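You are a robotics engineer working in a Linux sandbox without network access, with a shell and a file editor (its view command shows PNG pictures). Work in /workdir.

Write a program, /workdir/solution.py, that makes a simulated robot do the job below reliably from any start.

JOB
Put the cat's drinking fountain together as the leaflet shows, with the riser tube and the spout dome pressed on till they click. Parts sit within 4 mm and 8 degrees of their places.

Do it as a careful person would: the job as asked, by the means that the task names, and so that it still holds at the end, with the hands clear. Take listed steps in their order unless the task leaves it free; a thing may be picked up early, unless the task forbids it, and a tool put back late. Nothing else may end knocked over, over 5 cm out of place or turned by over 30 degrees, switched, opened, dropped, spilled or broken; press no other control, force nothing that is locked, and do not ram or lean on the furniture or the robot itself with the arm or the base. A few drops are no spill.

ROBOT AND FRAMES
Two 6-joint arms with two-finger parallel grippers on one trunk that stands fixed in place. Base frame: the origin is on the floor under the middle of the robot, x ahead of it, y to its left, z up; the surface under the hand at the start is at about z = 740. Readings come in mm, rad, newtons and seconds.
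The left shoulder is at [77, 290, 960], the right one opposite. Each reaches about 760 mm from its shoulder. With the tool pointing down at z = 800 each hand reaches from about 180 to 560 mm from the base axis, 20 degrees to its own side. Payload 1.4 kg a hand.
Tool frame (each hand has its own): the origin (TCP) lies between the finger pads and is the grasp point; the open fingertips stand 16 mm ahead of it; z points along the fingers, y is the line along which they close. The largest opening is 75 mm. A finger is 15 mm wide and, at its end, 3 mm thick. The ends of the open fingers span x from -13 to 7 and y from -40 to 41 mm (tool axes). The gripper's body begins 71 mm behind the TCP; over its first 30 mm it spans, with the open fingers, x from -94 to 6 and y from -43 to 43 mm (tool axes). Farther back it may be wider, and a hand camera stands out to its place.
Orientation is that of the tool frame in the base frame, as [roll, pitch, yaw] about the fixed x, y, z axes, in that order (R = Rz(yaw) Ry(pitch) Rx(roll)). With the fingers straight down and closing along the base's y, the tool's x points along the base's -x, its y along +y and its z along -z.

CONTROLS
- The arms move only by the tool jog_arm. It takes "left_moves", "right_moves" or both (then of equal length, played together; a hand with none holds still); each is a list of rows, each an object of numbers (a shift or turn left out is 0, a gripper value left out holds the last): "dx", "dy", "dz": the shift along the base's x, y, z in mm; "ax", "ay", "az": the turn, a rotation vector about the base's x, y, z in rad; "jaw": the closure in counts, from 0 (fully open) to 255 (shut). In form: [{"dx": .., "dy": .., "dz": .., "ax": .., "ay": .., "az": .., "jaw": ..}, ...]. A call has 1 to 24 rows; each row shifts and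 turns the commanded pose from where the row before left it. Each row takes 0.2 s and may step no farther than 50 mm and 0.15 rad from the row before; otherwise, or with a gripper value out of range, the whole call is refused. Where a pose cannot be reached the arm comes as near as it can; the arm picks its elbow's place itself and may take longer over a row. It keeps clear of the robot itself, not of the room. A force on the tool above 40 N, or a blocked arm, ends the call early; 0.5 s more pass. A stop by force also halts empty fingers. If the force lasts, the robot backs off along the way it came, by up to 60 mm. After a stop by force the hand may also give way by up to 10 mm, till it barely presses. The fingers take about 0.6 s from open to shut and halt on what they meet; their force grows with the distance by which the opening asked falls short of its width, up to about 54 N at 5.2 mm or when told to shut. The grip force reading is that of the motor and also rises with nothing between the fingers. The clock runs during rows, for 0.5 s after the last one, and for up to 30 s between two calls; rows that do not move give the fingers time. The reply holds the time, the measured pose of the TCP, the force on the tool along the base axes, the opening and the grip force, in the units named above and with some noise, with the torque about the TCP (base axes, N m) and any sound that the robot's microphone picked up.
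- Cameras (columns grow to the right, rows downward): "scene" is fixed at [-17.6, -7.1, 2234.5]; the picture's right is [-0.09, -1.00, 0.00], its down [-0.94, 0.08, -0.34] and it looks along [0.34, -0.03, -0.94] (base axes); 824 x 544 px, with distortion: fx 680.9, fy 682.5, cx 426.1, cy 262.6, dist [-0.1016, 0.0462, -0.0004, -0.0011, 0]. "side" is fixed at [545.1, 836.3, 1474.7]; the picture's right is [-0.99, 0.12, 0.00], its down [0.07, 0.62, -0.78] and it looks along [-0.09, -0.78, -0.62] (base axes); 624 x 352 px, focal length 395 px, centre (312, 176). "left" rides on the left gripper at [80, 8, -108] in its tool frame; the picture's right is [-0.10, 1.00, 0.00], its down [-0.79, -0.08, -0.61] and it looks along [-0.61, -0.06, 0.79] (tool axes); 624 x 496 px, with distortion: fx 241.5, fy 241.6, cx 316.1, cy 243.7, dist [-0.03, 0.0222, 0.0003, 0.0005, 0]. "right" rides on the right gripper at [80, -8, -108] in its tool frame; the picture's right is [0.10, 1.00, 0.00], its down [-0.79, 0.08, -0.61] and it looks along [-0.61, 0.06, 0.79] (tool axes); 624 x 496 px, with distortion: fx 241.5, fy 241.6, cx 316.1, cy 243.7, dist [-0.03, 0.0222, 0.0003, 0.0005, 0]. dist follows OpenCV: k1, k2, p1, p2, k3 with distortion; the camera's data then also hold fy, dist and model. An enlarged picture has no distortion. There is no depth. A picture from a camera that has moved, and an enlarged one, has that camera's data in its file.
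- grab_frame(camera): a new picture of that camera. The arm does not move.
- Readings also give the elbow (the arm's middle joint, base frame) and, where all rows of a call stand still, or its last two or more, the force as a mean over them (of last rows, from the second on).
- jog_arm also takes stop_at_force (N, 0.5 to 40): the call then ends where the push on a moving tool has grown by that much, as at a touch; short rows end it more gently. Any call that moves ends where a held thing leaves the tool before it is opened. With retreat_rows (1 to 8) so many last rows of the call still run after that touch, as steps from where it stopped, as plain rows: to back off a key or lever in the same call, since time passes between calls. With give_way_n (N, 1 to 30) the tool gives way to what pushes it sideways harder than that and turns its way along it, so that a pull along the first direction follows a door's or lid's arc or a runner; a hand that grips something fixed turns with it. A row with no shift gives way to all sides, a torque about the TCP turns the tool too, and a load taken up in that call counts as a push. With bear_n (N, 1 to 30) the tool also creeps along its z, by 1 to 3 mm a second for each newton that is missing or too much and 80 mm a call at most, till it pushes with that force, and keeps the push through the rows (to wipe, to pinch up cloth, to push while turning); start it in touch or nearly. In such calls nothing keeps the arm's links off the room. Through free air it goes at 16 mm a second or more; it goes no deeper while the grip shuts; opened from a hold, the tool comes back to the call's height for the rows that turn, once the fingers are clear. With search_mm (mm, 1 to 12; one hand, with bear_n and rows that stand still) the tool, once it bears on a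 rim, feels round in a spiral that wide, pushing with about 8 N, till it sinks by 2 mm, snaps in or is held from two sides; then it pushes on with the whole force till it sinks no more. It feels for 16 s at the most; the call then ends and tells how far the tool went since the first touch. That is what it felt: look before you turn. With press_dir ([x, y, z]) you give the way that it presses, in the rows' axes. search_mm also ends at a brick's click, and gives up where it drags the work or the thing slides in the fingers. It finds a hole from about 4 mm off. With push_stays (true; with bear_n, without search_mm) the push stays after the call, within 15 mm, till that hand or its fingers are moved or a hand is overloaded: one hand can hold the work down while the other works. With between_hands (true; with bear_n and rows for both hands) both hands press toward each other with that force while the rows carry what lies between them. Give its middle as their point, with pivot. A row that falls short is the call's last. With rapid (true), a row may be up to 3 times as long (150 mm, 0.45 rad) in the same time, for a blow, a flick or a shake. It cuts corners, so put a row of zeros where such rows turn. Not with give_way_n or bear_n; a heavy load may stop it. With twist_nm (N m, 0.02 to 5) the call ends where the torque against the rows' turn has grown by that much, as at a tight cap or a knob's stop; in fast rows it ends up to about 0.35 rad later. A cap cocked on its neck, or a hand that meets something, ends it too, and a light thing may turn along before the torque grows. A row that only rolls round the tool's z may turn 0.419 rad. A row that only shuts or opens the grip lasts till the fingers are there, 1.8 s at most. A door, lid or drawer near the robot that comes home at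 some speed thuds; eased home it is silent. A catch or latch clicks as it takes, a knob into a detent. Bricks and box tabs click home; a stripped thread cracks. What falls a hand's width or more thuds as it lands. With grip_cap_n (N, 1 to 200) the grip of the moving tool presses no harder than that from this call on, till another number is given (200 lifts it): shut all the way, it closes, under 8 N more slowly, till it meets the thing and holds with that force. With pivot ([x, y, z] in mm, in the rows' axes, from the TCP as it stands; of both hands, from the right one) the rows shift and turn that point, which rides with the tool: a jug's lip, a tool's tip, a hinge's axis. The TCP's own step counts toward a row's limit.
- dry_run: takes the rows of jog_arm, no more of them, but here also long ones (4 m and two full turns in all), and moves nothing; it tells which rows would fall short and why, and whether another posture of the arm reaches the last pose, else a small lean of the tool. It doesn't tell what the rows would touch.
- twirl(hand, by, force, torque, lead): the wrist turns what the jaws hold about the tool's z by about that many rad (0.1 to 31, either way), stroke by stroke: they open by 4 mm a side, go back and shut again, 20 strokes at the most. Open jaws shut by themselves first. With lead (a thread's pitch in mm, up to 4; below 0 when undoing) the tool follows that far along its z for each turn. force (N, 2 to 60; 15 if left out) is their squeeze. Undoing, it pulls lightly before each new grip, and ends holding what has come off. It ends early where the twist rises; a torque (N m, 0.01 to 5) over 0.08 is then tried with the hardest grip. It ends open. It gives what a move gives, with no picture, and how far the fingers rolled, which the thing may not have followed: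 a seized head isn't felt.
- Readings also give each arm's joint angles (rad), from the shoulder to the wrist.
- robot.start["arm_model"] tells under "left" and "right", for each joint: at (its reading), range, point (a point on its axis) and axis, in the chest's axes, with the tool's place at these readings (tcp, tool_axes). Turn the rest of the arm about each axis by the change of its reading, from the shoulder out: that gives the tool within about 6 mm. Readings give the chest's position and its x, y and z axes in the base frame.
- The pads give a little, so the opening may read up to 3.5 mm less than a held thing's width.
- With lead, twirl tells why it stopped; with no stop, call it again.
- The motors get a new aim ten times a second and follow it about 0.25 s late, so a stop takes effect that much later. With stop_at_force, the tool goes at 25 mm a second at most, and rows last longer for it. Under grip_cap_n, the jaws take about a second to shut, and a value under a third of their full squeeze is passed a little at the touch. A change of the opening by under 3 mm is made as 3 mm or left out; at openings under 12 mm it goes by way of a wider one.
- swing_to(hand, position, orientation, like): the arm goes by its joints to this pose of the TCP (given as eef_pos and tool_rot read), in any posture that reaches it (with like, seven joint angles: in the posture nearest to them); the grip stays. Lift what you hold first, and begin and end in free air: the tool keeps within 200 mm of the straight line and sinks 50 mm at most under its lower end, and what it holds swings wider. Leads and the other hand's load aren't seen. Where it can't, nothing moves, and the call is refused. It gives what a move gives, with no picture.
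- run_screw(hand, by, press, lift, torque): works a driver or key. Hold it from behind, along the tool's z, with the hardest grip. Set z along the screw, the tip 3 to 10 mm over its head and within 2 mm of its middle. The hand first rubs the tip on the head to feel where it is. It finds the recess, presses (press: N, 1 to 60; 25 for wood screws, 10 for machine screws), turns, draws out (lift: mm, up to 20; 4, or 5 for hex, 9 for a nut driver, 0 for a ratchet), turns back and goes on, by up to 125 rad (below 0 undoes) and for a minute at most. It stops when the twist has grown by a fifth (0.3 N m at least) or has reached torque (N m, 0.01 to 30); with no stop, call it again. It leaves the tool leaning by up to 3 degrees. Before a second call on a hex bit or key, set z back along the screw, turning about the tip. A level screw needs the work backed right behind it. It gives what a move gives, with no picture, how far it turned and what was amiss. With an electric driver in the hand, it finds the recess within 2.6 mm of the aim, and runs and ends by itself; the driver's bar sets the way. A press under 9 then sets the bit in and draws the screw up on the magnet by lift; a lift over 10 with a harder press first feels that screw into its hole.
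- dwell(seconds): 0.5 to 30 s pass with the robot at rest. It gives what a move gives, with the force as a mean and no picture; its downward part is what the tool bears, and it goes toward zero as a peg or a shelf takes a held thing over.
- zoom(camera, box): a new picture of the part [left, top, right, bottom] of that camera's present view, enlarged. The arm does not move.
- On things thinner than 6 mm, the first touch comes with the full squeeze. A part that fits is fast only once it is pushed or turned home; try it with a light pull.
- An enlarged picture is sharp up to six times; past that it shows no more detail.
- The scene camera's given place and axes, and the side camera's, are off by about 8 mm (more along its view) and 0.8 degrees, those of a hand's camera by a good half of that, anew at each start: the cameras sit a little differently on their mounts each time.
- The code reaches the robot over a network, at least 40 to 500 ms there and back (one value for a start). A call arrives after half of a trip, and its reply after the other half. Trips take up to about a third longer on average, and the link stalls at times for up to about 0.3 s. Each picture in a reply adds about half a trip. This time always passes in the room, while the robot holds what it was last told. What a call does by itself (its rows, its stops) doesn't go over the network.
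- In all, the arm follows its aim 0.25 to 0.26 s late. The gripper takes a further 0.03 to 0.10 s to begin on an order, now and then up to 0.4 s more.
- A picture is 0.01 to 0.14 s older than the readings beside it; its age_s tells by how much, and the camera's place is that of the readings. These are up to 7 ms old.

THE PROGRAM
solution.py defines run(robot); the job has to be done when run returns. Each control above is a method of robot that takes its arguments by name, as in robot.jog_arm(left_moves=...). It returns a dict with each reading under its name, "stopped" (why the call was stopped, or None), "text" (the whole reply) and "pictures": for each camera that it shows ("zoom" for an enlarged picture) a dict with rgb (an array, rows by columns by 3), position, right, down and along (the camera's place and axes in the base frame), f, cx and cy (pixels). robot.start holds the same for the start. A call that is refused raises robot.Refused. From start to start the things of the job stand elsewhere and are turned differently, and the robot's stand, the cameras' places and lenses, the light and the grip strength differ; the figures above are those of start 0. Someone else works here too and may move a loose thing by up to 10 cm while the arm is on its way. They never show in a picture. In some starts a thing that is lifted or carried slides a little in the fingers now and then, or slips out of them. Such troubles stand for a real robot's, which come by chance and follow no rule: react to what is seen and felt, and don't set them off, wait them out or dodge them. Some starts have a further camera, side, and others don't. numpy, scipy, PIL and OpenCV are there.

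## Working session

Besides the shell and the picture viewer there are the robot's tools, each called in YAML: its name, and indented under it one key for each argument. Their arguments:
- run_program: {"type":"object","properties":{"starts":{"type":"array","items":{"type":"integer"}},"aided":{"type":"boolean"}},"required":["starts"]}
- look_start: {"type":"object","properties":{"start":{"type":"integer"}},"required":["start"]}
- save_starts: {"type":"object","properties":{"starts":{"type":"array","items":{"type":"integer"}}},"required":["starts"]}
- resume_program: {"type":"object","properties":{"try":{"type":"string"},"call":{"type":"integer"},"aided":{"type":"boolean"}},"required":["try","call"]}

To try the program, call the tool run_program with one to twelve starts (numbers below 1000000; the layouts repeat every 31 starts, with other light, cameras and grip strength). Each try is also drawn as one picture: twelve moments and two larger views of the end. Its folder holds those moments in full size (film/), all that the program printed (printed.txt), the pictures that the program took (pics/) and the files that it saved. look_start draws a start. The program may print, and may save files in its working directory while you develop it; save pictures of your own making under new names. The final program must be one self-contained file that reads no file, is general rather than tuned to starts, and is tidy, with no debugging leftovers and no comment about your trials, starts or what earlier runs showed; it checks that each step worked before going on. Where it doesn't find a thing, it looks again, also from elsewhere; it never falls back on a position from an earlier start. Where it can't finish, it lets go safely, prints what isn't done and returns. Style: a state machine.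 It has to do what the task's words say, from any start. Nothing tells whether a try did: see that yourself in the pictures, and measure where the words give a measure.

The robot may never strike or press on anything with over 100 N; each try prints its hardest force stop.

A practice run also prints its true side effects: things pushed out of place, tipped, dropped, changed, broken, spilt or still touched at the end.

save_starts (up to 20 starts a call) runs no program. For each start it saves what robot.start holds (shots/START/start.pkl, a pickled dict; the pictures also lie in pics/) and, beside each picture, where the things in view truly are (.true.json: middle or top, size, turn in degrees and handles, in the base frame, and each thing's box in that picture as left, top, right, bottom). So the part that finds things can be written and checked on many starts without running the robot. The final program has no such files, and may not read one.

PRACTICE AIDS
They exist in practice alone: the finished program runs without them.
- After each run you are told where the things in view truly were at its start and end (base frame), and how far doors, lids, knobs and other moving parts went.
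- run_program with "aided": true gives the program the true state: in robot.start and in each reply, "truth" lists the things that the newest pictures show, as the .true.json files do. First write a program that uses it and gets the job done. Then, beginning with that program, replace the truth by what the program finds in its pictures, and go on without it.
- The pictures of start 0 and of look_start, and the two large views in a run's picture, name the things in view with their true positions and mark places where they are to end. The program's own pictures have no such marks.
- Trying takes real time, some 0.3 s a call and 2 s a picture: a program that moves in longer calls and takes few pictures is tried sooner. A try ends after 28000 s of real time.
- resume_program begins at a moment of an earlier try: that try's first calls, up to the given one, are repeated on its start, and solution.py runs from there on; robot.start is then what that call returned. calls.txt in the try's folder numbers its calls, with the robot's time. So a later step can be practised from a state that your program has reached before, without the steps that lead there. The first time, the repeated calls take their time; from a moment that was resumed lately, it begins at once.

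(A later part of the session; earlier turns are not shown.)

```bash
cd /workdir; cat dev/dbg.py dev/dbg2.py dev/dbg3.py dev/e1.py dev/off.py dev/ov.py; cat /tmp/t1.py; cat /tmp/t2.py
```

```text
import os,pickle,glob,json
from PIL import Image
D=os.path.dirname(os.path.abspath(__file__))
for _f in sorted(glob.glob(D+'/p[0-9]*.py')): exec(compile(open(_f).read(),_f,'exec'))
import sys; sys.path.insert(0,D)
from mont import mont
np.set_printoptions(precision=2,suppress=True,linewidth=170)
SHORT={'fountain tank':'tank','fountain pump':'pump','foam block':'foam','pump cover':'cover','filter deck':'deck','carbon filter':'filter','drinking plate':'plate','riser tube':'riser','spout dome':'dome','drying stand':'stand','leaflet':'leaflet'}
def tpose(t): return flat(t['centre'][0],t['centre'][1],t['foot_top_z'][0],rad(t['yaw']))
def overlay(view,items,screen=None,img=None,k=1):
    im=view.rgb.copy() if img is None else img
    if k!=1: im=cv2.resize(im,None,fx=k,fy=k,interpolation=cv2.INTER_CUBIC)
    for n,(sh,T) in enumerate(items):
        sc=[apply(o[1],o[0].faces) for m,o in enumerate(items) if m!=n]+([screen] if screen is not None else [])
        e=Edges(view,sh,T,np.concatenate(sc) if sc else None,5000)
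        for u in (e.place(T)[0]+0.5)*k-0.5: cv2.circle(im,tuple(np.round(u*16).astype(int)),14,[(255,0,255),(255,0,0),(0,255,0),(0,255,255)][n%4],-1,cv2.LINE_AA,4)
    return im
def rectify(view,T,z,hx,hy,k=5,at=(0,0),grid=10):
    X,Y=np.meshgrid(np.arange(-hx,hx,1/k)+at[0],-np.arange(-hy,hy,1/k)+at[1])
    u=view.project(apply(T,np.dstack([X,Y,np.full(X.shape,z)]))).astype(np.float32)
    im=cv2.remap(view.rgb,u[...,0],u[...,1],cv2.INTER_CUBIC)
    for gx in range(-200,201,grid):
        for gy in range(-200,201,grid):
            c=(int((gx-at[0]+hx)*k),int((hy-gy+at[1])*k));cv2.circle(im,c,2 if gx==0 or gy==0 else 1,(255,0,0),-1)
    return im
"""Dev harness: logging of looks with overlays."""
import time
LOG=open('log.txt','w') if os.path.exists('../../dev') else sys.stdout
def log(*a):
    print(*a,file=LOG);LOG.flush()
def fmt(v): return np.array2string(np.r_[v[:3],deg(v[3:])],precision=1,floatmode='fixed',separator=' ')
TRUTH={}
class Spy:
    def __init__(s,robot): s._r=robot;s.start=robot.start;s.Refused=robot.Refused;s.n=0;s.take(robot.start);s.t=0
    def take(s,r):
        for t in r.get('truth') or []:
            k=SHORT.get(t['name'],t['name']);o=TRUTH.get(k)
            if o and o['foot_top_z'][0]<750 and t['foot_top_z'][0]<750 and (norm(np.subtract(o['centre'],t['centre']))>4 or abs(o['yaw']-t['yaw'])>4): log('  !! TRUTH moved',k,o['centre'],o['yaw'],'->',t['centre'],t['yaw'],'#%d'%s.n)
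            TRUTH[k]=t
        s.t=r.get('time',0) or getattr(s,'t',0)
    def __getattr__(s,k):
        f=getattr(s._r,k)
        def g(**kw):
            s.n+=1;r=f(**kw);s.take(r)
            if k=='jog_arm':
                tx=r['text'];extra=[l for l in tx.split('\n') if not re.match(r'^(time|left_|right_|chest)',l)]
                o={a:b for a,b in kw.items() if not a.endswith('moves')}
                h='left' if 'left_moves' in kw else 'right'
                extra=[l for l in extra if 'joints allow' not in l]
                if o or r['stopped'] or re.search('heard',tx) or ('jaw' in kw[h+'_moves'][0] and kw[h+'_moves'][0]['jaw']==255): log('  #%d'%s.n,h,o,'F',r[h+'_wrist_force'],'op',r[h+'_opening'],r[h+'_finger_force'],'|',' '.join(extra)[:400])
            return r
        return g
import re
_measure=World.measure
def measure(self,name,source,view):
    view.pose=self.pose(source+' camera');prior=self.pose(name);sd=np.sqrt(np.diag(self.relative(name,source+' camera')[1]))
    scr=self.screen(name,self.corners([name]),view);t0=time.time();cam=view.pose
    fit=_measure(self,name,source,view)
    n=getattr(self.robot,'n',0)
    if fit.share>0.1: log('  #%d see %s %s m=%.2f sh=%.2f d=%s sd=%s %.1fs'%(n,source,name,fit.match,fit.share,fmt(between(prior,fit.pose)),fmt(sd),time.time()-t0))
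    view.pose=cam
    view.dbg=overlay(view,[(self.shapes[name],fit.pose)],scr,getattr(view,'dbg',None))
    os.makedirs('ov',exist_ok=True);Image.fromarray(view.dbg).save('ov/%03d.jpg'%n,quality=88)
    pickle.dump((name,source,cam,prior,self.relative(name,source+' camera')[1],sd,scr.astype(np.float32),fit.pose,view.focal,view.centre),open('ov/%03d_%s.pkl'%(n,name),'wb'))
    return fit
World.measure=measure
"""Dev harness: state log, checkpoints, truth-based survey."""
def cmp_truth(w,name):
    t=TRUTH.get(name)
    if t is None or name not in w.local: return ''
    T=w.pose(name);return 'true c=%s yaw=%s tilt=%s z=%s | est %s yaw %.1f lean %.1f'%(t['centre'],t['yaw'],t.get('tilt'),t['foot_top_z'],T[:3,3].round(1),deg(yaw_of(T)),deg(lean_of(T)))
def truth_survey(self):
    w=self.world;first=len(self.doubted)==len(SHAPES)
    if not first and self.doubted:
        for a in self.arms.values(): self.park(a)
        w.robot.grab_frame(camera='scene')
    for k,t in TRUTH.items():
        if k in SHAPES and k in self.doubted:
            if not first: log('  truth',k,t)
            if t.get('tilt',0)>8 and k!='leaflet': return 'finish'
            w.put(k,None,tpose(t),spread((3,3,.3),(.2,.2,.01 if k in('riser','dome') else 2)))
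    if first: w.table=w.corners(w.things())[:,:2]
    self.doubted=set()
    return 'choose'
def wrap_state(name):
    f=getattr(Job,name)
    def g(self):
        r=self.world.robot;self.world.robot=None
        for a in self.arms.values(): a.robot=None
        keep={s:a.reply for s,a in self.arms.items()}
        for a in self.arms.values(): a.reply={k:v for k,v in a.reply.items() if k!='pictures'}
        os.makedirs('ck',exist_ok=True)
        def plain(o): return {k:(tuple(v) if k=='leg' and v is not None else v) for k,v in o.__dict__.items() if k not in('world','arms','arm','robot','shapes')}
        pickle.dump((name,r.n,plain(self),plain(self.world),{s:plain(a) for s,a in self.arms.items()},self.arm and self.arm.side,dict(TRUTH)),open('ck/%04d_%s.pkl'%(r.n,name),'wb'))
        self.world.robot=r
        for a in self.arms.values(): a.robot=r
        log('== #%d t=%.0f real=%.0f %s %s'%(r.n,r.t,time.time()-T0,name,self.name), cmp_truth(self.world,self.name) if name in('carry','choose','press','release','take','recover') else '')
        if STOP and STOP(self,name): return None
        try: return f(self)
        except Setback as e: log('!! setback',e);raise
    setattr(Job,name,g)
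def wrap_arm(name):
    f=getattr(Arm,name)
    def g(self,target,*a,**k):
        pt=(0,0,0)
        b=self.miss(target,pt) if name in('lower','move') else None
        n0=self.robot.n;r=f(self,target,*a,**k)
        log('  #%d %s %s'%(self.robot.n,name,self.side[0]),'' if b is None else '%s -> %s'%(fmt(b),fmt(self.miss(target,pt))),'F',self.force,'calls',self.robot.n-n0,r or '')
        return r
    setattr(Arm,name,g)
for _n in('move','lower','stir','press','wriggle'): wrap_arm(_n)
_enter=Job.enter
def enter(self,entry):
    r=_enter(self,entry);log('  enter',entry,r,'height %.1f'%self.height(),fmt(between(self.seat(),self.world.pose(self.name))));return r
Job.enter=enter
T0=time.time();STOP=None
STATES=[n for n in ('prepare','survey','approach','choose','plan','take','carry','set_down','fit','press','release','check','recover','find','finish','inspect','push_home')]
def start_job(robot,ck=None,aided=False,stop=None):
    global STOP;STOP=stop
    if aided: Job.survey=truth_survey
    for n in STATES:
        if hasattr(Job,n): wrap_state(n)
    spy=Spy(robot)
    if ck is None:
        pickle.dump(robot.start,open('start.pkl','wb'))
        job=Job(spy);state='prepare'
    else:
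        spy.start=pickle.load(open(os.path.dirname(ck)+'/../start.pkl','rb'));pickle.dump(spy.start,open('start.pkl','wb'))
        job=Job(spy);state,spy.n,j,w,arms,side,tr=pickle.load(open(ck,'rb'));TRUTH.update(tr)
        job.__dict__.update(j);job.world.__dict__.update(w)
        job.fitted=job.world.fitted
        if job.leg: job.leg=Leg(*job.leg)
        for s in arms: job.arms[s].__dict__.update(arms[s])
        job.arm=job.arms.get(side)
    try: job.run(state)
    except Exception:
        import traceback;log(traceback.format_exc());print(traceback.format_exc()[-600:])
    log('== end #%d t=%.0f real=%.0f'%(spy.n,spy.t,time.time()-T0),job.fitted)
    print('end',spy.n,'calls',job.fitted)

_command=Arm.command
JL=open('joints.txt','w') if os.path.exists('../../dev') else sys.stdout
def command(self,path,**k):
    q0=self.q.copy();r=_command(self,path,**k);f=lambda v:np.array2string(v*1000,precision=0,floatmode='fixed',separator=' ').replace('.','')
    print('#%d'%self.robot.n,self.side[0],sys._getframe(1).f_code.co_name,len(path),'lead',f(path[-1]-q0),'moved',f(self.q-q0),'lag',f(path[-1]-self.q),'sag',f(self.sag),'F',self.force,'op',self.opening,file=JL);JL.flush()
    return r
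Arm.command=command
import os
def exp_zone(job):
    r=job.world.robot;arm=job.arms['right'];rng=np.random.default_rng(1);out=[]
    while len(out)<420:
        T=shift(rng.uniform(170,330),rng.uniform(-420,200),rng.choice([760,760,800,860,920]))@pointing(rng.uniform(-np.pi,np.pi),rad(rng.choice([-15,0,12,24,36])))
        q=inverse(arm.root,T)
        if joint_room(q)<0.05: continue
        path=[forward(arm.root,arm.q+(inverse(arm.root,shift(0,0,max(1000-T[2,3],0))@T)-arm.q)*k) for k in(.33,.66,1)]+[T]
        rows=[];last=arm.aim
        for P in path: rows.append(dict(zip(('dx','dy','dz','ax','ay','az'),between(last,P).tolist())));last=P
        try: t=r.dry_run(right_moves=rows)['text']
        except r.Refused as e: t='REFUSED '+str(e)
        out.append((T,q,t))
    pickle.dump(out,open('zone.pkl','wb'))
def to_fit(job,name):
    job.run_until=None
    state='prepare'
    while state!='fit':
        if state=='choose' and job.tank_is_set: job.name,job.goal=name,None;state='plan'
        state=getattr(job,state)()
def raster(arm,point,push,amp,sweep,rows,axis):
    W=np.linalg.inv(arm.slopes(point,arm.q)[:2,3:5]);size=norm(W)*0.7
    mid=arm.q+arm.lead_for((0,0,-push),point,arm.q)+np.r_[0,JOINT_PLAY[1],0,0,0,0]
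    path=[]
    for k in range(rows):
        s=np.zeros(2);s[axis]=amp*(1,0,-1,0)[k%4];s[1-axis]=sweep*np.sin(2*np.pi*k/rows);s=s*norm(W)
        path.append(mid+np.r_[0,0,0,s,0.012*np.sin(0.55*k)])
    return arm.command([*path,mid])
def exp_seek(job,name):
    to_fit(job,name);arm=job.arm;entry=ENTRIES[name][0];rng=np.random.default_rng(2)
    for trial in range(24):
        how=('builtin','raster','raster2')[trial%3]
        a=rng.uniform(0,6.28);off=shift(2*np.cos(a),2*np.sin(a),0)
        for _ in range(2):
            arm.move(off@job.tool_for(job.seat(),entry+7),8);job.look_at_work()
        point=apply(job.world.local[name],job.guide);t0=job.world.robot.t
        arm.lower(off@job.tool_for(job.seat(),entry+2),9)
        h0=job.height();m=arm.miss(job.tool_for(job.seat()),point);tank=TRUTH['tank'];hs=[]
        if h0>entry-3:
            if how=='builtin':
                st=arm.send([],rest=2,bear_n=4,search_mm=5,press_dir=[0,0,-1]);hs.append(round(job.height(),1));arm.aim=arm.read;arm.aim_is_sure=False
            else:
                for k in range(4):
                    raster(arm,point,2.0,(9,12,12,15)[k] if how=='raster' else 14,3.5 if how=='raster' else 5,23,k%2);hs.append(round(job.height(),1))
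                    if job.height()<entry-3: break
        t1=job.world.robot.t;job.look_at_work()
        log('TRIAL',trial,how,'miss',m[:2].round(1),'h0 %.1f'%h0,hs,'h %.1f'%job.height(),'true z',TRUTH[name]['foot_top_z'],'tank',TRUTH['tank']['centre'],TRUTH['tank']['yaw'],'t %.0f'%(t1-t0),'F',arm.force)
        arm.move(job.tool_for(job.seat(),entry+20),8,free=False)
        if not arm.aim_is_sure: arm.renew_aim()
def exp_foam(job):
    state='prepare';job.tank_is_set=True
    while state!='take':
        if state=='choose': job.name,job.goal='foam',None;state='plan'
        state=getattr(job,state)()
    w,arm,leg=job.world,job.arm,job.leg
    job.look();arm.move(w.pose('foam')@leg.take,8);job.look();pts=w.corners(['foam'])
    for jaw in (44,35,28,22,15,0,50):
        st=arm.relax(jaw=jaw,rest=6);v=w.view(arm.side,pts,10)
        log('FOAM',jaw,arm.opening,arm.reply[arm.side+'_finger_force'],TRUTH['foam'],st)
        Image.fromarray(v.rgb).save('foam%02d.png'%jaw);pickle.dump((v.pose,v.focal,v.centre,w.pose('foam'),arm.pose,arm.opening),open('foam%02d.pkl'%jaw,'wb'))
def experiment(robot):
    Job.survey=truth_survey
    for n in STATES:
        if hasattr(Job,n): wrap_state(n)
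    job=Job(Spy(robot));n=int(os.getcwd().split('start')[-1])
    try:
        if n==18: exp_seek(job,'cover')
        else: exp_zone(job);exp_foam(job)
    except Exception:
        import traceback;log(traceback.format_exc());print(traceback.format_exc()[-600:])
"""Offline world from a saved start with the true places."""
exec(open('/workdir/dev/h.py').read())
LEAF={0:(862,21,-78),2:(850,263,-90),4:(862,240,-84),5:(847,193,-101),6:(801,197,-87),7:(835,239,-97),8:(802,-40,-86),10:(749,203,-86),12:(773,144,-99),14:(783,-63,-97),15:(877,6,-100),16:(795,20,-86),17:(839,60,-92),18:(714,-8,-81)}
import time
class Fake:
    class Refused(Exception): pass
    def __init__(s,n): s.start=pickle.load(open(f'/workdir/shots/{n}/start.pkl','rb'))
def truth(n):
    T={}
    for f in glob.glob(f'/workdir/shots/{n}/pics/*.true.json'):
        for t in json.load(open(f))['things']: T[SHORT[t['name']]]=t
    return T
def world_of(n):
    w=World(Fake(n));T=truth(n)
    for k,t in T.items():
        if k in SHAPES: w.put(k,None,tpose(t),spread(1,1))
    if 'leaflet' not in T and 'leaflet' in SHAPES:
        x,y,a=LEAF.get(n,(860,50,-90));w.put('leaflet',None,flat(x,y,740,rad(a)),spread(1,1))
    w.table=w.corners(w.things())[:,:2]
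    return w
import sys,glob
from PIL import Image,ImageDraw
run=glob.glob('/workdir/runs/%s*'%sys.argv[1])[0];ns=sys.argv[2:]
cols=min(3,len(ns)) if len(ns)!=4 else 2;rows=(len(ns)+cols-1)//cols
W=Image.new('RGB',(cols*624,rows*496))
for k,n in enumerate(ns):
    im=Image.open('%s/ov/%03d.jpg'%(run,int(n))) if n.isdigit() else Image.open(glob.glob(run+'/'+n)[0])
    im.thumbnail((624,496));ImageDraw.Draw(im).text((4,4),n,fill=(255,255,0));W.paste(im,((k%cols)*624,(k//cols)*496))
W.save('/tmp/m.png')
exec(open('/workdir/dev/off.py').read())
for n in map(int,sys.argv[1:]):
    w=world_of(n);t0=time.time()
    P=best_tank_pose(w,list(PLACES))
    d=lambda T:'(%.0f,%.0f|%.0f)'%(T[0,3],T[1,3],deg(yaw_of(T)))
    print(n,'tank',d(w.pose('tank')),'->',None if P is None else d(P),'%.1fs'%(time.time()-t0))
    for name in (['tank'] if P is not None else [])+list(PLACES):
        out=[];t0=time.time()
        for k in range(4):
            goal=P if name=='tank' else w.pose('tank')@PLACES[name]
            leg=Planner(w,name).route(goal)
            if leg is None: out.append('NONE');break
            a=w.arms[leg.side];T0=w.pose(name)@leg.take;T1=leg.target@leg.grip
            out.append('%s w%d tilt%.0f room %.2f %.2f'%(leg.side[0],leg.width,deg(np.arccos(-T0[2,2])),joint_room(a.joints(T0)),joint_room(a.joints(T1)))+('' if leg.final else ' via '+d(leg.target)))
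            w.put(name,None,leg.target,spread(1,1))
            if leg.final: break
        if name!='tank': w.put(name,'tank',PLACES[name],spread(1,1))
        print('   %-7s'%name,' ; '.join(out),'%.1fs'%(time.time()-t0))
exec(open('/workdir/dev/off.py').read())
for n in map(int,sys.argv[1:]):
    w=World(Fake(n));T=truth(n);pic=w.robot.start['pictures']['scene']
    w.view=lambda source,points,margin:View(pic,w.pose('scene camera'))
    S=Search(w,'scene');out=[];t0=time.time()
    for name in COLOURS:
        reach = 10 + 0.14 * np.ptp(SHAPES[name].corners, axis=0).max()
        sp=S.spots(name,4);res=[S.best_turn(name,S.view,s,reach) for s in sp]
        if not res: out.append(name+':none');continue
        k=int(np.argmax([r[0] for r in res]));wo,P=res[k]
        second=max([r[0] for r in res if norm(r[1][:2,3]-P[:2,3])>40]+[0])
        if wo>0.4:
            w.put(name,None,P,standing_doubt(name,P,30,10));w.measure(name,'scene',S.view)
        t=T.get(name)
        if t is None: out.append('%s:%d %.2f/%.2f (%.0f,%.0f|%.0f)'%(name,k,wo,second,P[0,3],P[1,3],deg(yaw_of(P))));continue
        e=norm(P[:2,3]-t['centre'][:2]);a=deg(wrap(yaw_of(P)-rad(t['yaw']),2*np.pi/SYMMETRY.get(name,1)))
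        out.append('%s:%d %.2f/%.2f'%(name,k,wo,second)+(' !!%.0fmm'%e if e>45 else ' !%.0f°'%a if abs(a)>12 and name!='stand' else ''))
    print(n,'%.0fs'%(time.time()-t0),' | '.join(out),flush=True)
    Image.fromarray(overlay(S.view,[(SHAPES[k],w.pose(k)) for k in w.things()])).save('/tmp/s%d.png'%n)
```

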